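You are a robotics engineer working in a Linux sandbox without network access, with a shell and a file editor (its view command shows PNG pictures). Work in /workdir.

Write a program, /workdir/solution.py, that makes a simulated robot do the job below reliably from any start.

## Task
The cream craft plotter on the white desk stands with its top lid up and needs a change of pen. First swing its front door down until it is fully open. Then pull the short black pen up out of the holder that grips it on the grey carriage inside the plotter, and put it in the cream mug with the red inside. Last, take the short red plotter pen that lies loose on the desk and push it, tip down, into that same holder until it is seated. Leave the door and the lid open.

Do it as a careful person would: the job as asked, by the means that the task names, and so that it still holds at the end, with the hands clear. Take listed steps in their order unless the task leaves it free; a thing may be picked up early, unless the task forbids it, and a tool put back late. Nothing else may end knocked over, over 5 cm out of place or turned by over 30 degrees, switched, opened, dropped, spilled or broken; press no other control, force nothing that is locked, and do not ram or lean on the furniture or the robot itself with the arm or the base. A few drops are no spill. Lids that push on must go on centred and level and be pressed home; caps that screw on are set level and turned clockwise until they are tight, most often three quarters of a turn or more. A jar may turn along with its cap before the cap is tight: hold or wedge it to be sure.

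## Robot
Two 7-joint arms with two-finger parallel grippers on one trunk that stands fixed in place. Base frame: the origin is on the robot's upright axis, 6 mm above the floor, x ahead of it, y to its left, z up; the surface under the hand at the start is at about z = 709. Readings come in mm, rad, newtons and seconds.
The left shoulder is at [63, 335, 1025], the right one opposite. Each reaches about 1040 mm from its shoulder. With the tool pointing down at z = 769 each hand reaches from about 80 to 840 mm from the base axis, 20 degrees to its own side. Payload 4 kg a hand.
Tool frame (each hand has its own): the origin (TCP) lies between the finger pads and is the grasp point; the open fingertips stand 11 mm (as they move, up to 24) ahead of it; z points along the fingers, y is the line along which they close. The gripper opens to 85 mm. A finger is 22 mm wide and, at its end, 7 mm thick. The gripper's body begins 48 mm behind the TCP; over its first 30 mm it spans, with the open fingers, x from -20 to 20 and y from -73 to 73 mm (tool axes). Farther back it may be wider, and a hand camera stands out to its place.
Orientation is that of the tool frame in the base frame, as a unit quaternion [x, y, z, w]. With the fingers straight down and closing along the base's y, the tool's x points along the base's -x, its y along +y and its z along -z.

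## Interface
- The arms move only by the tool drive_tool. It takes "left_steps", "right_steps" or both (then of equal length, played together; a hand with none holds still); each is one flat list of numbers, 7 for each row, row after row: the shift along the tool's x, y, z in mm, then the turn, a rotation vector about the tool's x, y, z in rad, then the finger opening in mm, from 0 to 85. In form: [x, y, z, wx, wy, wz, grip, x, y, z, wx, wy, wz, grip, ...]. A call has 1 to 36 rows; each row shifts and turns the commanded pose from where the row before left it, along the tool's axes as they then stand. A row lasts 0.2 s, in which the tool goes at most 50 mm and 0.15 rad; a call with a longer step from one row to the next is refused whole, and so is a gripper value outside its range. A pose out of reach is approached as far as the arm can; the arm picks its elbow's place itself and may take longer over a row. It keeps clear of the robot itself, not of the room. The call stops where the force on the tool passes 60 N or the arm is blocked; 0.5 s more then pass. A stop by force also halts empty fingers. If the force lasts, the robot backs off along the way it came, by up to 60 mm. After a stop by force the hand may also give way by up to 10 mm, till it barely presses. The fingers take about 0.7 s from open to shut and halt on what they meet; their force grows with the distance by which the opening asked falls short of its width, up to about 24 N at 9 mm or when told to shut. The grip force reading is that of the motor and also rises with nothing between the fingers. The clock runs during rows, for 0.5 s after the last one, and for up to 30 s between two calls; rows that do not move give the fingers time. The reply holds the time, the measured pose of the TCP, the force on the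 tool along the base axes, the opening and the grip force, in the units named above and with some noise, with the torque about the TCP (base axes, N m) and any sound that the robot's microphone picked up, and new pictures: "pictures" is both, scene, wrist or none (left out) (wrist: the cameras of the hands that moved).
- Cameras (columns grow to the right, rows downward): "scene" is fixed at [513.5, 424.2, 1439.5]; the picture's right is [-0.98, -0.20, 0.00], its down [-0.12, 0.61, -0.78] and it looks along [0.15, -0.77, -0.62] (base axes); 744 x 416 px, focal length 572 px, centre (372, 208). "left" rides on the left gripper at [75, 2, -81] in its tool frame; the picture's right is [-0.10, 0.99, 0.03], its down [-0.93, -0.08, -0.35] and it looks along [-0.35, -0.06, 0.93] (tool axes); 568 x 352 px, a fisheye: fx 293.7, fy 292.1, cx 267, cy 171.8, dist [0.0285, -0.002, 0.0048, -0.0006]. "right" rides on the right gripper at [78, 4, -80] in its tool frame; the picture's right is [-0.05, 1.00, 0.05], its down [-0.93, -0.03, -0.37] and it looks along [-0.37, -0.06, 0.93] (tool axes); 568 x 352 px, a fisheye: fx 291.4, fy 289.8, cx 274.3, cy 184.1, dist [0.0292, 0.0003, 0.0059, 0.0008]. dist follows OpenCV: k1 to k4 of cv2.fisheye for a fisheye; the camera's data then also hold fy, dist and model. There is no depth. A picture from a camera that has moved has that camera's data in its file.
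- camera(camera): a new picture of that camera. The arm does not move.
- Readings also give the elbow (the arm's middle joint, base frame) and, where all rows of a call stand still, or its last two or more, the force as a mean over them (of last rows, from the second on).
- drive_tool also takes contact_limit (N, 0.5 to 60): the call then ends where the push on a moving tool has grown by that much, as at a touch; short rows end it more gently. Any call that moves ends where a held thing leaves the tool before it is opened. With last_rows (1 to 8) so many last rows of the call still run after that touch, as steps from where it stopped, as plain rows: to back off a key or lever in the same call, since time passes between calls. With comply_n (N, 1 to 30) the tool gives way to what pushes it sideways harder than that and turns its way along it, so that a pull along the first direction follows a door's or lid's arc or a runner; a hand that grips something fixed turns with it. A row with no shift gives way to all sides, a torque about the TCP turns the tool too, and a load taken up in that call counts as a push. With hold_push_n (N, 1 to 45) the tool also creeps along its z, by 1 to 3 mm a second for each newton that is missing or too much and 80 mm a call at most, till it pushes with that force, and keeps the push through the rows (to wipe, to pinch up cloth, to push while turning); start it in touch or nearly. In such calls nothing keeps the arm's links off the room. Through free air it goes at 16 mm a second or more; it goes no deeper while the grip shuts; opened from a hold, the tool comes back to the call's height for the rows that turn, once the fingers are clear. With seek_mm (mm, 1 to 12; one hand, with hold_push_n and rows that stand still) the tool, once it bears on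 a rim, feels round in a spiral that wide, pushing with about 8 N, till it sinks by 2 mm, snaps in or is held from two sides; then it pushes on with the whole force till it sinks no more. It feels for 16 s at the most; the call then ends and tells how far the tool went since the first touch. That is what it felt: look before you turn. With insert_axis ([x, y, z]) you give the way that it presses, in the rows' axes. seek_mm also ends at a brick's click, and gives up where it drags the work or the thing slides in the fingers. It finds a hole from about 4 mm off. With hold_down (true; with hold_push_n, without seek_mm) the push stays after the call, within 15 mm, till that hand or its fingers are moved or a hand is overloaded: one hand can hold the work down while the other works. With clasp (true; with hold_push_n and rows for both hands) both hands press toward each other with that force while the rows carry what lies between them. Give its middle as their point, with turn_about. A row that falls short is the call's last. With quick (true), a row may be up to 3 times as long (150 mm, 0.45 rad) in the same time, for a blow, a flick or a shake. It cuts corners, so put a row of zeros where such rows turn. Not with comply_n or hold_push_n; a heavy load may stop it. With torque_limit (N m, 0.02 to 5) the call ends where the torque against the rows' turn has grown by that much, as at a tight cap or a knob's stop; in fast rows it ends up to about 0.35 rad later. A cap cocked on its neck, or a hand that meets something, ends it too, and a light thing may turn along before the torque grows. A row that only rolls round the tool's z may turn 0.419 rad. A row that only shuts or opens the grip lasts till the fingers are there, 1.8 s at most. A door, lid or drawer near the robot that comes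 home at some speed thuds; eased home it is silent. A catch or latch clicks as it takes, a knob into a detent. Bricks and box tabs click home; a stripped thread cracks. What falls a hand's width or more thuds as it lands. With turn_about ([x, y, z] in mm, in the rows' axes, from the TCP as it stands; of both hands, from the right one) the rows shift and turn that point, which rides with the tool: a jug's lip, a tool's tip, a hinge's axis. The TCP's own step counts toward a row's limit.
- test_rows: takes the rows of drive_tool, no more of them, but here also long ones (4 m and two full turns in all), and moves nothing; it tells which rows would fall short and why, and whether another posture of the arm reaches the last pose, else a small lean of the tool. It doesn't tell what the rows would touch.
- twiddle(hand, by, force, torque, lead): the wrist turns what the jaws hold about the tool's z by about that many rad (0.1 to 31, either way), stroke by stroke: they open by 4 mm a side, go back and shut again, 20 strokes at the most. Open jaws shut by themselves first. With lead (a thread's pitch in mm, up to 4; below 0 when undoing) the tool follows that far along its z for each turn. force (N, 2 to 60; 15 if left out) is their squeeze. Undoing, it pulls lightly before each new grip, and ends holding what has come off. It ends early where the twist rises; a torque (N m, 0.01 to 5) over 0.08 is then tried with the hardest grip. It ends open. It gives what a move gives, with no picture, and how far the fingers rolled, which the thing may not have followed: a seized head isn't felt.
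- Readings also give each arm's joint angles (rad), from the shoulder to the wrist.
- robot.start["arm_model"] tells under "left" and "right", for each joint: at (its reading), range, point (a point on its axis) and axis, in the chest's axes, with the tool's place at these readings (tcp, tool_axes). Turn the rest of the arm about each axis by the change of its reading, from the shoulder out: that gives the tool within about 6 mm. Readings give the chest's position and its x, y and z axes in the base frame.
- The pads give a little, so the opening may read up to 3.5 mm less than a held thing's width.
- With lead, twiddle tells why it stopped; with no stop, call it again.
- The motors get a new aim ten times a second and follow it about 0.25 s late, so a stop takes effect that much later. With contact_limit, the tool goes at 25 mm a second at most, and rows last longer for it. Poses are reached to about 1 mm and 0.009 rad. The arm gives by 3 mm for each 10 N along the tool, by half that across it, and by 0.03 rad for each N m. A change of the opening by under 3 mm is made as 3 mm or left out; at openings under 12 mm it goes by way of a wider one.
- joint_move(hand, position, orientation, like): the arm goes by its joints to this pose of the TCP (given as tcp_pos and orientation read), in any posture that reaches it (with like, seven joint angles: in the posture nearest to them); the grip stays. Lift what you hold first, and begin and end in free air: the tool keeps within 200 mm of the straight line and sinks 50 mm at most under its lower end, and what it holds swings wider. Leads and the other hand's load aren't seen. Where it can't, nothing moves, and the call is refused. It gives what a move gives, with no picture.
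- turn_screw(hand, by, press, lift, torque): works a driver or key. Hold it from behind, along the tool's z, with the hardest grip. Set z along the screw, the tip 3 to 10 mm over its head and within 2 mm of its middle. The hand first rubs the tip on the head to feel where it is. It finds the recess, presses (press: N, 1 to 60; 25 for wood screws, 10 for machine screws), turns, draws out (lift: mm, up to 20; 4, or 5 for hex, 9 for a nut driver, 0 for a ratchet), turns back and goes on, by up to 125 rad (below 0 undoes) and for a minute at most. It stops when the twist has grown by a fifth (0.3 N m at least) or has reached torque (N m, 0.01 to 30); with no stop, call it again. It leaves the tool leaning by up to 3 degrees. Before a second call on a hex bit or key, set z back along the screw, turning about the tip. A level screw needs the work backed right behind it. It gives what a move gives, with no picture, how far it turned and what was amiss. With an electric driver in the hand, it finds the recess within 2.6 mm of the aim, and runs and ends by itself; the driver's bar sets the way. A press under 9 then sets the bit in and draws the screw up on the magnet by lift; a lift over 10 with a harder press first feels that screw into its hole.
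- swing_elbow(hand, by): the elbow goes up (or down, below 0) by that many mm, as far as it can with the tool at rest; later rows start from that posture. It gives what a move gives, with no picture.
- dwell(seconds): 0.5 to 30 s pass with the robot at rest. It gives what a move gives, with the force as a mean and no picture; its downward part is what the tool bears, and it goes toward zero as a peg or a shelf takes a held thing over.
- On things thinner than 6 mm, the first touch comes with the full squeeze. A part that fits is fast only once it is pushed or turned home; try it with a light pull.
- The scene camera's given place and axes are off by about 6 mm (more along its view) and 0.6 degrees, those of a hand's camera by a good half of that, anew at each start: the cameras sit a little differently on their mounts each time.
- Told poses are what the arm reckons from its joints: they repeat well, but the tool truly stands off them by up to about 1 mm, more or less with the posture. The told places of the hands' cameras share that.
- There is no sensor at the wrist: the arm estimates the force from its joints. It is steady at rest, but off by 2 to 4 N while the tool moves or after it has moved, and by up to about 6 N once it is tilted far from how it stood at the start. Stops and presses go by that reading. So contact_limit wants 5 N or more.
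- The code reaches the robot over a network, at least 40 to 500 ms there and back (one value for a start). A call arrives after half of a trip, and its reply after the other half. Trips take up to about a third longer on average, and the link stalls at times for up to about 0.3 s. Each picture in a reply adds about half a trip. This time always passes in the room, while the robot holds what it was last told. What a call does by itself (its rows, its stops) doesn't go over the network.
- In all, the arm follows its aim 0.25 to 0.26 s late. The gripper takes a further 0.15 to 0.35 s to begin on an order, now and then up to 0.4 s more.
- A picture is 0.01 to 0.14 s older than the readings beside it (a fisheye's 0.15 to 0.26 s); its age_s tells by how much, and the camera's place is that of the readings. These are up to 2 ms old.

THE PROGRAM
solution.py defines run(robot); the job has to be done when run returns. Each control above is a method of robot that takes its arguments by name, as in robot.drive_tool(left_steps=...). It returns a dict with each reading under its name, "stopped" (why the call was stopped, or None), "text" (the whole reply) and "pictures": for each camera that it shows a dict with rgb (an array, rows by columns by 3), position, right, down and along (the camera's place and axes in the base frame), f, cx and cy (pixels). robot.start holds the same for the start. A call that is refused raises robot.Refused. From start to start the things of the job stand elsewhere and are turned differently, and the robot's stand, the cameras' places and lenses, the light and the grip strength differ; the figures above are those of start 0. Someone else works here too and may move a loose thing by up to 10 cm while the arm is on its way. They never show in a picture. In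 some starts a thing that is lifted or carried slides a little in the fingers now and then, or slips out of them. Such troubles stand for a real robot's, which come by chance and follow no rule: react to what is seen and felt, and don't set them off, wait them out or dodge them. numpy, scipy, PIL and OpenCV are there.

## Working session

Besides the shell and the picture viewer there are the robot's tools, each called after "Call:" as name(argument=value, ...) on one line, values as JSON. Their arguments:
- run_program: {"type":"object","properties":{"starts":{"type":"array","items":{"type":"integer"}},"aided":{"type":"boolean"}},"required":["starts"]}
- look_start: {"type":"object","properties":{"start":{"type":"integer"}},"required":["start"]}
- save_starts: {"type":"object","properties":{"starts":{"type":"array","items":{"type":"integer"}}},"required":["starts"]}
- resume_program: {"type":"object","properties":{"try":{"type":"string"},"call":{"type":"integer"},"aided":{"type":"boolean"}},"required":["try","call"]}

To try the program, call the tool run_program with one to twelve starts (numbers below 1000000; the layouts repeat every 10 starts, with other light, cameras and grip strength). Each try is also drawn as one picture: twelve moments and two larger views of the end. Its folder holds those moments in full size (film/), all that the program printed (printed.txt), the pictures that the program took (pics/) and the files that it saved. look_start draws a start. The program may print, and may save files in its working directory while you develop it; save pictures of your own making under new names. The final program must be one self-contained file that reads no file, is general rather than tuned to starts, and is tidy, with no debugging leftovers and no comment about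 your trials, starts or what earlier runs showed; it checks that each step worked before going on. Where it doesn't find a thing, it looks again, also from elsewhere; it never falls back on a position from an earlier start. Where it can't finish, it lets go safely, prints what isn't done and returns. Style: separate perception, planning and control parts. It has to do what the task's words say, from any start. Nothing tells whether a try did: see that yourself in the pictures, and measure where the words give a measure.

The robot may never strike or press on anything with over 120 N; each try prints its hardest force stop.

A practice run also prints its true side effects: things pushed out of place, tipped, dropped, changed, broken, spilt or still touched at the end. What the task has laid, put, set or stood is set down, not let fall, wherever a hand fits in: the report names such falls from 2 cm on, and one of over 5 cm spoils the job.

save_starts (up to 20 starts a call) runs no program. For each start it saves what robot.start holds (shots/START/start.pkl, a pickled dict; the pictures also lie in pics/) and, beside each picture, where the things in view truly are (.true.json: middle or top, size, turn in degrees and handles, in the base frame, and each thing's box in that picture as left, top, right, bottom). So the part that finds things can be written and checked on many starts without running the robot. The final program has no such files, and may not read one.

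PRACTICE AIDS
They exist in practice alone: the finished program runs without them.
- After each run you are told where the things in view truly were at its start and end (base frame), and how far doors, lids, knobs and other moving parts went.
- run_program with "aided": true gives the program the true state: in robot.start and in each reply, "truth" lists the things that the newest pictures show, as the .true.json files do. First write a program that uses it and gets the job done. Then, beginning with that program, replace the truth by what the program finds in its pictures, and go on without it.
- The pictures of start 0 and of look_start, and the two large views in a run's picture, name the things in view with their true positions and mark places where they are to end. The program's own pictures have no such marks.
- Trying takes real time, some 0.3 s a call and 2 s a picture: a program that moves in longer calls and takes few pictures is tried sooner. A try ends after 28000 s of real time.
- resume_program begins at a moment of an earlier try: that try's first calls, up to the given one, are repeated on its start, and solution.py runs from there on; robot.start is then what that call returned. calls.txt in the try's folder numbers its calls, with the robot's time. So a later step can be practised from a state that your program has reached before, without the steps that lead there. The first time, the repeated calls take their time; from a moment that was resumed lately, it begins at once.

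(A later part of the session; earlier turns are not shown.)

```bash
cd /workdir && cat src/p3_planning.py src/p3b_plans.py
```

```text
# ======================================================================================
# Planning: reach, clearance and routes
# ======================================================================================

TRAVEL_GAP = 20.0


class Arm:
    """What an arm can reach with its elbow up, and how its camera sits on the tool."""

    def __init__(self, model, chest, mount):
        joints = np.array([*model["point"][1::2], model["tcp"]])
        self.shoulder, self.mount = chest.world(joints[0]), mount
        limbs = np.diff(joints, axis=0)
        self.upper, self.lower, self.hand = np.linalg.norm(limbs, axis=1)
        self.roll_signs = np.sign(np.sum(limbs[1:] * model["axis"][4::2], axis=1))

    def forearm(self, pose):
        """The forearm's frame at the wrist: z points along it and x to its upper side."""
        wrist = pose.world([0, 0, -self.hand])
        stretch = np.linalg.norm(wrist - self.shoulder)
        cosine = (self.lower**2 + stretch**2 - self.upper**2) / (2 * self.lower * stretch)
        slope = rotation([0, -np.arccos(np.clip(cosine, -1, 1)), 0])
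        return Pose(axes(wrist - self.shoulder, UP) @ slope, wrist)

    def posture(self, pose):
        """The wrist's distance from the shoulder, its bend and its twist."""
        forearm = self.forearm(pose)
        bend = swing(forearm.R[:, 2], pose.R[:, 2])
        twist = yaw_of((rotation(bend) @ forearm.R).T @ pose.R[:, 0])
        return np.linalg.norm(forearm.p - self.shoulder), np.linalg.norm(bend), twist

    def strain(self, pose):
        """How near the pose is to the limits of the arm, which lie at 1."""
        stretch, bend, twist = self.posture(pose)
        slack = self.upper + self.lower - stretch
        return max(abs(slack - 230) / 218, bend / (108 * DEG), abs(twist) / (145 * DEG))

    def path(self, poses, step, turn_step):
        """The poses that follow the first, a step apart, rolling the way the wrist allows."""
        steps = []
        for a, b in zip(poses, poses[1:]):
            turn = swing(a.R[:, 2], b.R[:, 2])
            twist = self.posture(b)[2] - self.posture(a)[2]
            roll = twist + wrap(yaw_of((rotation(turn) @ a.R).T @ b.R[:, 0]) - twist)
            count = 1 + int(max(np.linalg.norm(b.p - a.p) / step,
                                np.linalg.norm([*turn, roll]) / turn_step))
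            steps += [Pose(rotation(share * turn) @ a.R @ rotation(share * roll * UP),
                           a.p + share * (b.p - a.p)) for share in np.arange(1, count + 1) / count]
        return steps

    def limb_points(self, pose):
        """Points on the wrist and on the forearm, with the elbow either up or half way down."""
        forearm = self.forearm(pose)
        sunk = Pose(axes(forearm.p - self.shoulder, UP), forearm.p)
        limb = np.vstack([ring(52, z, 8) for z in np.arange(45, -self.lower, -35)])
        return np.vstack([forearm.world(limb), sunk.world(limb)])

    @property
    def rest(self):
        """A pose high up on the arm's own side, out of the way of the other one."""
        return Pose(aim(0.0, 90 * DEG), self.shoulder * [1, 1.3, 1] + [270, 0, 105])


@functools.lru_cache(maxsize=None)
def hand_points(opening):
    """Points on the edges of the fingers, the gripper and the camera, in the tool frame."""
    solids = finger_solids(opening) + [
        box((-20, 20), (-64, 64), (-78, -52)), box((-60, 0), (-30, 30), (-120, -80)),
        box((0, 100), (-28, 28), (-112, -68))]
    points = [ring(45, z, 16) for z in range(-80, -310, -15)]
    for solid in solids:
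        for a, b, _ in solid[ConvexHull(solid).simplices]:
            points += [solid, np.linspace(a, b, 2 + int(np.linalg.norm(b - a) / 5))]
    return np.unique(np.round(np.vstack(points), 1), axis=0)


def block(frame, xs, ys, zs, margin):
    """An obstacle, as a function that tells how far some points keep from it."""
    low, high = np.array([xs, ys, zs], float).T

    def gap(points):
        local = frame.local(points)
        return np.maximum(low - local, local - high).max(1).min() - margin
    return gap


def tube(top, inner, outer, margin):
    def gap(points):
        radius = np.linalg.norm((points - top)[:, :2], axis=1)
        return np.max([inner - radius, radius - outer, points[:, 2] - top[2]], 0).min() - margin
    return gap


def obstacles(scene):
    """All that the arms keep clear of, by name. The desk's ends count as full of tall things."""
    plotter, far, end = scene.plotter, 2000, Plotter.BAY_END

    def part(xs, ys, zs, margin, frame=plotter.frame):
        return block(frame, *np.array([xs, ys, zs]) * plotter.scale[:, None], margin)

    hinge = Pose(plotter.frame.R @ rotation([0, -plotter.door_angle, 0]),
                 plotter.at(Plotter.HINGE * UP))
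    holder = Pose(plotter.frame.R,
                  plotter.at(Plotter.HOLDER_HOME) if scene.holder is None else scene.holder)
    found = {
        "desk": part((-far, far), (-far, far), (-far, 0), 0),
        "bed": part((0, 150), (-end, end), (0, Plotter.BED), 0),
        "door": part((-3, 3), (-end, end), (0, Plotter.DOOR_TOP - Plotter.HINGE), 0, hinge),
        "lid": part((120, far), (-end, end), (0, 260), 4),
        "right housing": part((-4, far), (-265, -end), (0, Plotter.TOP), 5),
        "keys": part((2, 50), (-255, -end - 4), (0, Plotter.TOP + 5), 8),
        "left housing": part((-4, far), (end, 250), (0, Plotter.TOP), 5),
        "tools": part((45, far), (end, 240), (0, 185), 5),
        "slider": part((-10.7, 10.7), (-35.4, -10.7), (-40, 15.8), 1.5, holder),
        "bar": part((-50, 60), (-33, -16), (-40, 9), 1.5, holder),
        "wall": part((170, far), (-far, far), (0, far), 0),
        "lamp": part((-30, far), (-far, 0), (420, far), 0),
        "left end": part((-30, far), (235, far), (0, 310), 0),
        "right end": part((0, far), (-far, -320), (0, far), 0),
        "right corner": part((-130, far), (-far, -440), (0, 200), 0),
        "side desk's end": part((-far, far), (-far, -560), (0, 90), 0),
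        "trunk": tube(far * UP, -far, 190, 0)}
    if scene.mug is None:
        found["mug"] = part((-far, far), (-far, far), (0, 110), 0)
    else:
        mouth, radius = scene.mug.mouth, scene.mug.radius
        found["mug"] = tube(mouth, radius, radius + 5, 3)
        found["mug's handle"] = tube(mouth - 8 * UP, radius, radius + 48, 0)
    return found


@dataclass(frozen=True)
class Plan:
    cost: float
    arm: Arm
    poses: list


def cheapest(plans):
    return min(filter(None, plans), key=lambda plan: plan.cost, default=None)


class Planner:
    """Chooses poses and routes for an arm, with its jaws so far open and a pen in them or not."""

    def __init__(self, arm, scene, opening, held=None):
        self.arm, self.scene, self.obstacles = arm, scene, obstacles(scene)
        self.points = np.vstack([hand_points(round(opening)), *(held.solids() if held else [])])

    def gap(self, pose, ignored=()):
        points = np.vstack([pose.world(self.points), self.arm.limb_points(pose)])
        return min(gap(points) for name, gap in self.obstacles.items() if name not in ignored)

    def best(self, options, ignored=(), gap=0.0):
        """The plan of the cheapest option that is in reach and clear, or None."""
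        rated = [(cost + 2 * max(map(self.arm.strain, poses)) ** 8, poses)
                 for cost, poses in options]
        for cost, poses in sorted(rated, key=lambda one: one[0]):
            if all(self.arm.strain(pose) < 1 and self.gap(pose, ignored) >= gap for pose in poses):
                path = self.arm.path(poses, 15, 0.2)
                if all(self.gap(pose, ignored) >= gap for pose in path):
                    return Plan(cost, self.arm, poses)
        return None

    def routes(self, start, goal):
        """The clear ways to a goal as lists of poses, shortest first."""
        def raised(pose, height):
            return pose.shifted(UP * max(0, self.scene.mat.frame.p[2] + height - pose.p[2]))

        direct = self.arm.path([start, goal], 20, 0.1)
        half = direct[len(direct) // 2]
        inward = half.shifted(110 * unit((self.arm.shoulder - half.p) * [1, 1, 0]))
        over_mat = Pose(half.R, np.append(self.scene.mat.frame.p[:2], half.p[2]))
        ways = [[start, goal]]
        for height, via in itertools.product((0, 90, 140, 190, 260, 340), (half, inward, over_mat)):
            up, via, over = (raised(pose, height) for pose in (start, via, goal))
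            ways += [[start, *between, goal]
                     for between in ([via], [up, via], [via, over], [up, via, over])]
        gap = min(TRAVEL_GAP, self.gap(start), self.gap(goal)) - 1
        strain = max(1.0, self.arm.strain(start)) + 0.02
        for way in sorted(ways, key=lambda way: len(way) + sum(
                np.linalg.norm(b.p - a.p) for a, b in zip(way, way[1:]))):
            path = self.arm.path(way, 20, 0.12)
            if (all(self.arm.strain(pose) < strain for pose in path)
                    and all(self.gap(pose) >= gap for pose in path)):
                yield way[1:]


# ======================================================================================
# Planning: the steps of the job
# ======================================================================================

WIDE_OPEN = 85.0
AROUND_PEN = 22.0
OFF_PEN = 17.0
ON_PEN = 2 * Pen.RADIUS
AROUND_DOOR = 60.0
ON_DOOR = 40.0
SURFACES = ("desk", "bed", "door")
RELAY_COST = 4.0


def plan_look(planner, target, yaw, dip, distance, freedom):
    """A pose from which the camera faces a target, turned by up to freedom from the yaw."""
    options = []
    for turn, tilt, back in itertools.product(np.linspace(-1, 1, 9), (0, -8, 8, -16, 16, -28),
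                                              (0, -30, 40, 90)):
        R = aim(yaw + turn * freedom, dip + tilt * DEG)
        pose = placing(R, planner.arm.mount.world([0, 0, distance + back]), target)
        options.append((abs(turn) + abs(tilt) / 12 + abs(back) / 50, [pose]))
    return planner.best(options, gap=12.0)


def plan_pry(arm, scene):
    """Lever the door off its catch, so that the plotter isn't dragged along with it.

    One finger goes behind the door's left end and the other before the housing beside it,
    and the hand turns about that one. The poses: above, set, turned, pulled back and lifted.
    """
    plotter = scene.plotter
    R = aim(plotter.yaw + 10 * DEG, 50 * DEG, 130 * DEG)
    pivot = [-11, ON_DOOR / 2, fingertip(ON_DOOR)]
    place = plotter.at([0, Plotter.BAY_END, Plotter.DOOR_TOP]) + plotter.frame.R @ [-1, 15, -26]
    begun, turned = (placing(rotation(-angle * DEG * UP) @ R, pivot, place) for angle in (0, 25))
    pulled = turned.shifted(plotter.frame.R @ [-50, 0, -16])
    poses = [begun.shifted(70 * UP), begun, turned, pulled, pulled.shifted(80 * UP)]
    options = [(flip, [pose @ level_pose(0, 0, 0, flip * np.pi) for pose in poses])
               for flip in (0, 1)]
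    return Planner(arm, scene, AROUND_DOOR).best(options, ("door", "left housing"))


def plan_sweep(arm, scene):
    """Bring the free door down with the shut fingertips on its inner face, coming from above."""
    plotter, options = scene.plotter, []
    angles = np.linspace(plotter.door_angle - 20 * DEG, Plotter.FULLY_OPEN + 3 * DEG, 9)
    for turn, y in itertools.product((0, -20, 20), (0, 70)):
        R = aim(plotter.yaw + turn * DEG, 50 * DEG)
        poses = [placing(R, [-11, 0, fingertip(0)], plotter.on_door(np.array([3, y, 96]), angle))
                 for angle in angles]
        options.append((abs(turn) / 20 + y / 100, [poses[0].shifted(70 * UP), *poses]))
    return Planner(arm, scene, 0).best(options, ("door",))


def gripped(slant, inset, depth, scale):
    """A pen in the tool frame, across the pads with its tip away from the camera.

    The slant turns the tip to the front. The pads' middle is inset from the pen's rear end,
    and there the fingertips reach past its axis by the depth.
    """
    direction = np.array([-np.cos(slant), 0.0, np.sin(slant)])
    held = Pen((fingertip(ON_PEN) - depth) * UP, direction, scale)
    return replace(held, middle=held.middle + (held.half_length - inset) * direction)


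def upright(held, yaw):
    """Tool axes that point toward a yaw and let the held pen hang tip down."""
    return aim(yaw, np.arctan2(held.direction[2], -held.direction[0]))


def ways_into_bay(scene):
    """The costs and the yaws of reaching for the holder, which is close to the right housing."""
    return [(abs(turn + 25) / 25, scene.plotter.yaw + turn * DEG) for turn in range(-50, 21, 5)]


def plan_pull(arm, scene, pen, slant):
    """Take the pen out of the holder. The poses: drawn back, lifted, before it and on it."""
    held, options = gripped(slant, 8.0, 8.0, pen.scale), []
    for cost, yaw in ways_into_bay(scene):
        on = placing(upright(held, yaw), held.middle, pen.middle)
        lifted = on.shifted((scene.holder[2] + 16 - pen.tip[2]) * UP)
        options.append((cost, [lifted.shifted(-90 * heading(yaw)), lifted,
                               on.shifted(-60 * on.R[:, 2] + 10 * UP), on]))
    return Planner(arm, scene, AROUND_PEN).best(options)


def desk_grasp(pen, slant):
    """The pose that has the rear part of a lying pen between fingertips that touch the desk."""
    held = gripped(slant, 14.0, 4.5, pen.scale)
    on = placing(pen.lying_frame.R @ axes(held.direction, -UP).T, held.middle, pen.middle)
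    lowest = on.world(finger_solids(AROUND_PEN)[0])[:, 2].min()
    return on.shifted((pen.middle[2] - Pen.COLLAR * pen.scale - lowest) * UP)


def plan_pickup(arm, scene, pen, slant):
    """Take a lying pen. The poses: well above it, just above it and on it."""
    on, planner = desk_grasp(pen, slant), Planner(arm, scene, AROUND_PEN)
    cost, poses = 6 * abs(np.sin(slant)), [on.shifted(125 * UP), on.shifted(35 * UP), on]
    return (planner.best([(cost, poses)], SURFACES)
            or planner.best([(cost + 10, poses)], (*SURFACES, "mug's handle")))


def plan_laying(arm, scene, held, receiver):
    """Lay the held pen on the mat, handy for the receiver. The poses: above it and down."""
    options = []
    for x, y, turn in itertools.product((-45, -20), (-40, 20, -100, 80), range(-120, 121, 30)):
        spot = scene.mat.frame.world([x, y, MAT_THICKNESS + Pen.COLLAR * held.scale])
        yaw = yaw_of(receiver.shoulder - spot) + turn * DEG
        pen = lying_pen([*spot, yaw, Pen.LYING_DIP, held.scale])
        down = placing(pen.lying_frame.R @ axes(held.direction, -UP).T, held.middle, spot)
        lowest = scene.mat.frame.local(down.world(finger_solids(ON_PEN)[0]))[:, 2].min()
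        down = down.shifted(max(0, MAT_THICKNESS - lowest) * UP)
        strain = receiver.strain(desk_grasp(pen, 0.0))
        if strain < 0.95:
            cost = RELAY_COST + np.hypot(x + 45, y + 40) / 100 + 2 * strain**4
            options.append((cost, [down.shifted(45 * UP), down]))
    return Planner(arm, scene, AROUND_PEN).best(options, ("desk",))


def plan_lowering(arm, scene, held):
    """Lean the held pen in the mug, as low as the rim lets. The poses: above it and inside."""
    mug, planner, options = scene.mug, Planner(arm, scene, OFF_PEN, held), []
    floor = np.append(mug.mouth[:2], scene.mat.frame.p[2] + Mug.FLOOR)
    for turn, lean, inward in itertools.product((0, -30, 30), range(5, 46, 10), (8, 16, 24, 40)):
        yaw = yaw_of(mug.mouth - arm.shoulder) + turn * DEG
        R = upright(held, yaw) @ rotation([0, -lean * DEG, 0])
        standing = placing(R, held.tip, floor - (mug.radius - inward) * heading(yaw))
        points = standing.world(planner.points) - mug.mouth
        on_rim = abs(np.linalg.norm(points[:, :2], axis=1) - mug.radius - 2.5) < 6
        drop = 3.5 - points[on_rim, 2].min(initial=3.5)
        if drop < 20:
            above = standing.shifted((mug.mouth[2] - floor[2] + 25) * UP)
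            cost = abs(turn) / 90 + drop / 4 + (45 - lean) / 30
            options.append((cost, [above, standing.shifted(drop * UP)]))
    return planner.best(options)


def plan_insertion(arm, scene, held):
    """Put the held pen into the holder. The poses: before it, over it and as deep as can be."""
    options = []
    for (cost, yaw), short in itertools.product(ways_into_bay(scene), (4, 7, 10, 14, 18)):
        R = upright(held, yaw)
        over = placing(R, held.tip, scene.holder + 10 * UP)
        options.append((cost + short / 10, [over.shifted(15 * UP - 70 * heading(yaw)), over,
                                            placing(R, held.middle, scene.holder + short * UP)]))
    return Planner(arm, scene, AROUND_PEN).best(options) if held.direction[0] < 0 else None


def plan_push(arm, scene, pen):
    """Take the standing pen by its very top, to push it. The poses: before it and on it."""
    options = []
    for (cost, yaw), slant in itertools.product(ways_into_bay(scene), (35, 25, 10)):
        held = gripped(slant * DEG, 3.0, 8.0, pen.scale)
        on = placing(upright(held, yaw), held.middle, pen.middle)
        lowest = on.shifted((scene.holder[2] - 6 - pen.middle[2]) * UP)
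        options.append((cost + (35 - slant) / 25, [lowest, on.shifted(-50 * on.R[:, 2] + 15 * UP), on]))
    plan = Planner(arm, scene, AROUND_PEN).best(options)
    return plan and replace(plan, poses=plan.poses[1:])


def plan_pinch(arm, scene, pen):
    """Get one finger under the holder and the other over the pen. The poses: before and on."""
    scale, dip, options = scene.plotter.scale[1], 25 * DEG, []
    for (cost, yaw), side in itertools.product(ways_into_bay(scene), (-1, 1)):
        R, ahead = aim(yaw, dip, side * 90 * DEG), heading(yaw)
        corner = Plotter.HOLDER_SIDE / 2 * scale * abs(ahead @ scene.plotter.frame.R).sum()
        under = (scene.holder - Plotter.HOLDER_HEIGHT * scale * UP - corner * ahead
                 + (corner - 6) / np.cos(dip) * R[:, 2])
        width = abs((pen.middle + pen.half_length * UP + Pen.RADIUS * ahead - under) @ R[:, 1])
        on = placing(R, [0, side * width / 2, fingertip(width)], under)
        if width < WIDE_OPEN - 4:
            options.append((cost + (13 - corner) / 2, [on.shifted(-60 * R[:, 2]), on]))
    return Planner(arm, scene, WIDE_OPEN).best(options)


def plan_relay(arm, arms, scene, held, delivery):
    """Lay the held pen down for whichever arm can make the delivery with a new grip."""
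    fresh = gripped(15 * DEG, 14.0, 4.5, held.scale)
    receiving = cheapest(delivery(other, scene, fresh) for other in arms)
    return receiving and plan_laying(arm, scene, held, receiving.arm)


def plan_taking(arms, scene, pen, delivery):
    """The arm and the grip that suit the pen and its delivery; the first arm is preferred."""
    if pen.direction[2] < -0.9:
        grasp, slants = plan_pull, (45, 35, 25, 10)
    else:
        grasp, slants = plan_pickup, [end + by for end in (0, 180) for by in range(-30, 31, 10)]
    plans = []
    for taking in sorted(filter(None, [grasp(arm, scene, pen, slant * DEG)
                                       for arm in arms for slant in slants]),
                         key=lambda plan: plan.cost):
        if plans and taking.cost > cheapest(plans).cost:
            break
        held = pen.carried(taking.poses[-1].inverse())
        then = (delivery(taking.arm, scene, held)
                or plan_relay(taking.arm, arms, scene, held, delivery))
        if then:
            plans.append(replace(taking, cost=taking.cost + then.cost + arms.index(taking.arm)))
    return cheapest(plans)
```

```bash
cd /workdir && cat src/p4_control.py src/p5_job.py
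```

```text
# ======================================================================================
# Control
# ======================================================================================

ROW_TIME = 0.2
MAX_ROWS = 36
MAX_TURN = 0.13


class Rig:
    """The robot, with its newest readings and its two hands."""

    def __init__(self, robot):
        self.robot = robot
        self.readings = dict(robot.start)
        self.hands = [Hand(self, "left"), Hand(self, "right")]

    def call(self, control, **arguments):
        try:
            reply = getattr(self.robot, control)(**arguments)
        except self.robot.Refused as refusal:
            raise Failure(f"the robot refused a move: {refusal}") from refusal
        self.readings.update(reply)
        return reply

    def look_round(self):
        """A view from each camera."""
        scene = View(self.call("camera", camera="scene")["pictures"]["scene"])
        return [scene, *(hand.look() for hand in self.hands)]


class Hand:
    """The moves, the readings and the camera of one hand; held is its pen in the tool frame."""

    def __init__(self, rig, name):
        self.rig, self.name = rig, name
        self.grip, self.held, self.mount_error = WIDE_OPEN, None, None
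        start = rig.readings
        chest = Pose(np.array(start["chest axes"]).T, np.array(start["chest position"]))
        mount = self.pose.inverse() @ View(start["pictures"][name]).pose
        self.arm = Arm(start["arm_model"][name], chest, mount)

    def reading(self, what):
        return np.array(self.rig.readings[f"{self.name}_{what}"], float)

    @property
    def pose(self):
        return Pose(Rotation.from_quat(self.reading("orientation")).as_matrix(),
                    self.reading("tcp_pos"))

    @property
    def opening(self):
        return float(self.reading("opening"))

    def look(self):
        picture = self.rig.call("camera", camera=self.name)["pictures"][self.name]
        view = View(picture, self.pose, self.opening)
        return view if self.mount_error is None else view.correct(self.mount_error)

    def rows(self, targets, step, turn_step=MAX_TURN):
        poses = [self.pose, *self.arm.path([self.pose, *targets], step, turn_step)]
        return [[*a.local(b.p), *rotation_vector(a.R.T @ b.R)] for a, b in zip(poses, poses[1:])]

    def steps(self, rows):
        return {f"{self.name}_steps": [float(v) for row in rows for v in (*row, self.grip)]}

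    def drive(self, rows, still=0, **options):
        """Play the rows and then some that stand still; tell why they were stopped, if so."""
        rows, stopped = rows + [[0] * 6] * still, None
        while rows and not stopped:
            stopped = self.rig.call("drive_tool", **self.steps(rows[:MAX_ROWS]), **options)["stopped"]
            rows = rows[MAX_ROWS:]
            if self.held and (self.opening < ON_PEN - 4 or "left the" in (stopped or "")):
                self.held = None
                raise Failure("the pen slipped out of the fingers")
        return stopped

    def can_follow(self, targets):
        rows = self.rows(targets, 80, 0.3)
        return "fall short" not in self.rig.call("test_rows", **self.steps(rows))["text"]

    def is_at(self, pose, distance, angle):
        error = self.pose.inverse() @ pose
        return np.linalg.norm(error.p) < distance and np.linalg.norm(rotation_vector(error.R)) < angle

    def move(self, *targets, speed=180.0):
        """Go through the target poses in free air, at so many mm a second."""
        stopped = self.drive(self.rows(targets, speed * ROW_TIME), still=1)
        if not stopped and not self.is_at(targets[-1], 1.0, 0.7 * DEG):
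            stopped = self.drive(self.rows(targets[-1:], speed * ROW_TIME), still=1)
        if stopped or not self.is_at(targets[-1], 3.0, 2 * DEG):
            raise Failure(f"the {self.name} hand didn't arrive: {stopped or 'out of reach'}")

    def feel(self, *targets, force, speed=20.0):
        """Go slowly through the target poses; tell whether so much force stopped the hand."""
        return bool(self.drive(self.rows(targets, speed * ROW_TIME), contact_limit=force))

    def set_jaws(self, opening):
        if opening != self.grip:
            self.grip = opening
            self.drive([], still=3)

    def grasp(self, pen):
        self.set_jaws(0.0)
        if abs(self.opening - ON_PEN * pen.scale) > 2.5:
            raise Failure("the fingers missed the pen")
        self.held = pen.carried(self.pose.inverse())

    def release(self):
        self.held = None
        self.set_jaws(OFF_PEN)

    def raise_elbow(self):
        """Bring the elbow up to where the plans take it to be."""
        highest = self.arm.forearm(self.pose).world([0, 0, -self.arm.lower])
        sag = highest[2] - self.reading("elbow")[2]
        if sag > 40:
            self.rig.call("swing_elbow", hand=self.name, by=float(sag - 10))

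    def unwind(self):
        """Roll the wrist back to the middle of its range, which turns the camera to the front."""
        twist = self.arm.roll_signs @ self.reading("joint angles")[4::2]
        count = 1 + int(abs(twist) / 0.3)
        self.drive([[0, 0, 0, 0, 0, -twist / count]] * count, still=1)


# ======================================================================================
# The job
# ======================================================================================

ATTEMPTS = 6
DOOR_OPEN = 84 * DEG
SEATED_WITHIN = 2.0


class Worker:
    """Moves one hand at a time about the workplace, and finds the things in it."""

    def __init__(self, robot):
        self.rig = Rig(robot)
        self.hand, self.scene = None, None
        self.last_seen = {}

    @property
    def arms(self):
        return [hand.arm for hand in sorted(self.rig.hands, key=lambda one: one is not self.hand)]

    def travel(self, goal, hand=None):
        hand = hand or self.hand
        if hand.is_at(goal, 1.0, 0.7 * DEG):
            return
        hand.raise_elbow()
        routes = Planner(hand.arm, self.scene, hand.opening, hand.held).routes(hand.pose, goal)
        for route in itertools.islice(routes, 8):
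            if hand.can_follow(route):
                return hand.move(*route)
        raise Failure(f"there is no clear way for the {hand.name} hand")

    def use(self, arm):
        """Work with this arm from now on, with the other one out of its way."""
        if self.hand is None or self.hand.arm is not arm:
            idle, chosen = sorted(self.rig.hands, key=lambda hand: hand.arm is arm)
            self.travel(idle.arm.rest, idle)
            self.hand = chosen

    def begin(self, plan, purpose):
        """Make the plan's arm ready, and give the plan's poses."""
        if plan is None:
            raise Failure(f"no hand has room to {purpose}")
        self.use(plan.arm)
        if self.hand.mount_error is None:
            self.calibrate()
        return plan.poses

    def views_of(self, target, angles, freedom=30):
        """Look at a target from each turn against the plotter, dip and distance in reach."""
        for turn, dip, distance in angles:
            planner = Planner(self.hand.arm, self.scene, self.hand.opening, self.hand.held)
            plan = plan_look(planner, target, self.scene.plotter.yaw + turn * DEG, dip * DEG,
                             distance, freedom * DEG)
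            if plan:
                self.travel(plan.poses[0])
                yield self.hand.look()

    @staticmethod
    def first_find(finder, views, least):
        """Take more and more of the views, until the newest ones let the finder succeed."""
        taken = []
        for view in views:
            taken.append(view)
            found = finder(taken[-least:]) if len(taken) >= least else None
            if found is not None:
                return found
        return None

    def overviews(self):
        mat = self.scene.mat.frame
        yield from self.views_of(mat.world([20, 0, 0]), [(0, 62, 340)])
        yield from self.views_of(mat.world([130, -20, 45]), [
            (10, 40, 400), (-15, 20, 370), (-20, 50, 330), (15, 30, 330)])

    def calibrate(self):
        """Find out how the hand's camera sits, in views of the mat, and give those views."""
        def corrected(views):
            self.hand.mount_error = error = mount_error(views)
            return None if error is None else [view.correct(error) for view in views]

        self.hand.set_jaws(WIDE_OPEN)
        return required(self.first_find(corrected, self.overviews(), 3), "the hand's own fingers")

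    def survey(self):
        """Find the mat, the plotter behind it and the mug."""
        mat = find_mat(self.rig.look_round())
        for hand in self.rig.hands:
            hand.unwind()
        mat = mat or find_mat(self.rig.look_round())
        for turn in (0, 35, -35):
            if mat is None:
                for hand in self.rig.hands:
                    hand.move(Pose(aim(turn * DEG, 45 * DEG), hand.arm.rest.p + [100, 0, 0]))
                mat = find_mat(self.rig.look_round())
        self.scene = Scene(required(mat, "the cutting mat"), Plotter.behind(mat))
        door_end = self.scene.plotter.at([0, Plotter.BAY_END, 0])
        self.use(min(self.arms, key=lambda arm: np.linalg.norm(arm.shoulder - door_end)))
        views = self.calibrate()
        self.scene.mat = required(refine_mat(views, mat), "the cutting mat")
        self.scene.plotter = Plotter.behind(self.scene.mat)
        self.locate_plotter(views[1:])
        self.locate_mug()

    def locate_plotter(self, first_views=()):
        """Find the plotter and its door anew; with first views from afar, its size as well."""
        expected = self.scene.plotter
        views = self.views_of(expected.at([30, 0, 80]), [
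            (0, 25, 300), (-20, 35, 330), (20, 30, 330), (-10, 15, 360)])
        self.scene.plotter = required(self.first_find(
            lambda views: find_plotter(views, expected, size_known=not first_views),
            itertools.chain(first_views, views), 3 if first_views else 2), "the plotter")

    def locate_mug(self):
        known = self.scene.mug
        spots = [self.scene.mat.frame.world([x, y, 98])
                 for x, y in ((-40, -300), (-150, -420), (0, 0), (0, 300))]
        for spot in ([known.mouth] if known else []) + spots:
            turn = wrap(yaw_of(spot - self.hand.arm.shoulder) - self.scene.plotter.yaw) / DEG
            views = self.views_of(spot, [(turn - 10, 35, 330), (turn + 20, 50, 250)])
            mug = self.first_find(lambda views: find_mug(views, spot, 300), views, 2)
            if mug:
                self.scene.mug = mug
                return
        raise Failure("the mug wasn't found")

    def inspect_holder(self):
        """Find the holder, and give the pen that stands in it by its ink, if there is one."""
        def contents(views):
            holder = find_holder(views, plotter)
            if holder is None:
                return None
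            self.scene.holder = holder
            return {ink: find_holder_pen(views, plotter, holder, ink) for ink in (BLACK, RED)}

        plotter = self.scene.plotter
        target = plotter.at(Plotter.HOLDER_HOME) if self.scene.holder is None else self.scene.holder
        self.begin(first_able(self.arms, plan_reach, self.scene, target), "look at the holder")
        self.hand.set_jaws(WIDE_OPEN)
        views = self.views_of(target, [(-5, 32, 180), (-40, 22, 190), (-10, 10, 170),
                                       (-25, 35, 240), (-30, 12, 220)], freedom=24)
        return required(self.first_find(contents, views, 3), "the pen holder")

    def pen_in_view(self, view, ink, spot, reach):
        """The pen that lies within reach of a spot, on the desk or on the plotter's bed or door."""
        plotter = self.scene.plotter
        for raised in (False, True):
            level = plotter.at((Plotter.BED if raised else 0) * UP)[2] + Pen.COLLAR * plotter.scale[1]
            pen = find_lying_pen([view], ink, np.append(spot[:2], level), reach, plotter.scale[1])
            if pen and plotter.bears(pen.middle) == raised:
                return pen
        return None

    def locate_pen(self, ink):
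        """Look for a lying pen where it was last seen, and then all over the desk."""
        spots = [self.scene.mat.frame.world([x, y, 0]) for x, y in (
            (-190, -390), (0, -120), (170, -60), (30, -350), (0, 170), (-250, -520))]
        for spot in ([self.last_seen[ink]] if ink in self.last_seen else []) + spots:
            self.begin(first_able(self.arms, plan_overlook, self.scene, spot), "look for the pen")
            self.hand.set_jaws(WIDE_OPEN)
            turn = wrap(yaw_of(spot - self.hand.arm.shoulder) - self.scene.plotter.yaw) / DEG
            for view in self.views_of(spot, [(turn, 55, 290)]):
                pen = self.pen_in_view(view, ink, spot, 260)
                if pen:
                    self.last_seen[ink] = pen.middle
                    return pen
        raise Failure(f"the {ink.name} pen wasn't found")


def required(thing, name):
    if thing is None:
        raise Failure(f"{name} wasn't found")
    return thing


def first_able(arms, planning, scene, target):
    return next(filter(None, (planning(arm, scene, target) for arm in arms)), None)


def plan_reach(arm, scene, holder):
    return plan_push(arm, replace(scene, holder=holder), Pen(holder, -UP, scene.plotter.scale[1]))


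def plan_overlook(arm, scene, spot):
    if np.linalg.norm((spot - arm.shoulder)[:2]) > 900:
        return None
    return plan_look(Planner(arm, scene, WIDE_OPEN), spot, yaw_of(spot - arm.shoulder), 55 * DEG, 290, 30 * DEG)


class Job(Worker):
    """The steps of the job. Each starts with empty hands and looks how things stand."""

    def open_door(self):
        for _ in range(3):
            if self.scene.plotter.door_angle < 5 * DEG:
                self.pry_door()
            elif self.scene.plotter.door_angle < DOOR_OPEN:
                self.lower_door()
            self.hand.set_jaws(WIDE_OPEN)
            self.locate_plotter()
            if self.scene.plotter.door_angle >= DOOR_OPEN:
                return
        raise Failure("the door doesn't come down")

    def pry_door(self):
        above, begun, turned, pulled, lifted = self.begin(
            cheapest(plan_pry(arm, self.scene) for arm in self.arms), "open the door")
        self.hand.set_jaws(AROUND_DOOR)
        self.travel(above)
        if self.hand.feel(begun, force=9):
            raise Failure("the fingers didn't get round the door")
        self.hand.set_jaws(ON_DOOR)
        self.hand.move(turned, speed=3)
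        self.hand.set_jaws(AROUND_DOOR)
        self.hand.feel(pulled, force=9)
        self.hand.move(self.hand.pose.shifted(lifted.p - pulled.p), speed=80)

    def lower_door(self):
        above, *arc = self.begin(
            cheapest(plan_sweep(arm, self.scene) for arm in self.arms), "lower the door")
        self.hand.set_jaws(0.0)
        self.travel(above)
        self.hand.feel(*arc, force=12)
        self.hand.move(self.hand.pose.shifted(70 * UP), speed=80)

    def pull_out(self, pen):
        back, lifted, before, on = self.begin(
            plan_taking(self.arms, self.scene, pen, plan_lowering), "pull the pen out")
        self.hand.set_jaws(AROUND_PEN)
        self.travel(before)
        self.hand.look()
        if self.hand.feel(on, force=8, speed=25):
            raise Failure("the fingers didn't get round the pen")
        self.hand.grasp(pen)
        self.hand.move(lifted, speed=30)
        self.hand.move(back, speed=100)
        self.hand.look()

    def pick_up(self, ink, delivery):
        pen = self.locate_pen(ink)
        *above, on = self.begin(plan_taking(self.arms, self.scene, pen, delivery),
                                f"pick up the {ink.name} pen")
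        correction = level_pose(0, 0, 0, 0)
        for pose, go in zip(above, (self.travel, self.hand.move)):
            go(correction @ pose)
            seen = self.pen_in_view(self.hand.look(), ink, pen.middle, 70)
            if not seen or max(map(np.linalg.norm, (seen.middle - pen.middle, seen.tip - pen.tip))) > 15:
                raise Failure(f"the {ink.name} pen has been moved")
            correction = seen.lying_frame @ pen.lying_frame.inverse()
            self.hand.set_jaws(AROUND_PEN)
        on = correction @ on
        self.hand.feel(on.shifted(15 * UP), on.shifted(-4 * UP), force=6, speed=10)
        if self.hand.pose.p[2] > on.p[2] + 5:
            raise Failure("something is in the fingers' way")
        self.hand.move(self.hand.pose.shifted(0.5 * UP), speed=20)
        self.hand.grasp(seen)
        self.hand.look()
        self.hand.move(on.shifted(45 * UP), speed=60)
        self.hand.look()

    def lay_down(self, plan):
        above, down = self.begin(plan, "lay the pen down")
        self.travel(above)
        self.hand.feel(down.shifted(-2 * UP), force=6, speed=15)
        self.hand.move(self.hand.pose.shifted(0.5 * UP), speed=20)
        place = self.hand.pose.world(self.hand.held.middle)
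        self.hand.release()
        self.hand.move(above, speed=80)
        return place

    def bring(self, ink, delivery):
        """Get the pen into a hand that can make the delivery, if need be by way of the mat."""
        for _ in range(3):
            if not self.hand.held:
                self.pick_up(ink, delivery)
            arm, held = self.hand.arm, self.hand.held
            if delivery(arm, self.scene, held):
                return
            self.last_seen[ink] = self.lay_down(plan_relay(arm, self.arms, self.scene, held, delivery))
        raise Failure(f"no hand gets a good grip on the {ink.name} pen")

    def stow_black_pen(self):
        pen = self.inspect_holder()[BLACK]
        if pen:
            self.pull_out(pen)
        self.bring(BLACK, plan_lowering)
        for _ in range(3):
            above, inside = self.begin(plan_lowering(self.hand.arm, self.scene, self.hand.held),
                                       "reach into the mug")
            self.travel(above)
            expected = self.scene.mug
            self.scene.mug = required(find_mug([self.hand.look()], expected.mouth, 160, expected), "the mug")
            shift = self.scene.mug.mouth - expected.mouth
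            if np.linalg.norm(shift) < 8:
                self.hand.feel(above.shifted(shift), inside.shifted(shift), force=6, speed=25)
                self.hand.release()
                self.hand.move(above.shifted(shift), speed=60)
                self.hand.set_jaws(WIDE_OPEN)
                self.hand.look()
                return
        raise Failure("the mug doesn't stay in its place")

    def seat_red_pen(self):
        pen = self.inspect_holder()[RED]
        if not pen:
            self.bring(RED, plan_insertion)
            before, over, deep = plan_insertion(self.hand.arm, self.scene, self.hand.held).poses
            self.travel(before)
            self.hand.look()
            self.hand.move(over, speed=60)
            self.hand.look()
            self.hand.feel(deep, force=10, speed=15)
            self.hand.look()
            self.hand.release()
            self.hand.move(self.hand.pose.shifted(30 * UP), before, speed=60)
            pen = required(self.inspect_holder()[RED], "the red pen in the holder")
        before, over, home = self.begin(first_able(self.arms, plan_press, self.scene, pen), "press")
        self.hand.set_jaws(0.0)
        self.travel(before)
        self.hand.move(over, speed=60)
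        self.hand.feel(home.shifted(-15 * UP), force=14, speed=8)
        self.hand.move(over, before, speed=60)
        pen = required(self.inspect_holder()[RED], "the red pen in the holder")
        print("seated", pen.middle - self.scene.holder)

    def recover(self):
        """Get the hand at work empty and into free air."""
        hand = self.hand
        if hand is None:
            return
        if not hand.held:
            hand.set_jaws(max(hand.grip, AROUND_PEN))
        rise = self.scene.plotter.frame.p[2] + 170 - hand.pose.p[2]
        if rise > 0:
            hand.move(hand.pose.shifted(rise * UP), speed=60)
        if hand.held:
            self.lay_down(plan_laying(hand.arm, self.scene, hand.held, hand.arm))

    def attempt(self, step):
        """Try a step until it works; give the reason of its last failure if it never does."""
        for _ in range(ATTEMPTS):
            try:
                return step()
            except Failure as failure:
                reason = failure
                print(f"{step.__name__}: {failure}")
            self.recover()
        return reason


def run(robot):
    job = Job(robot)
    for step in (job.survey, job.open_door, job.stow_black_pen, job.seat_red_pen):
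        if job.attempt(step):
            break
    job.travel(job.hand.arm.rest)
```

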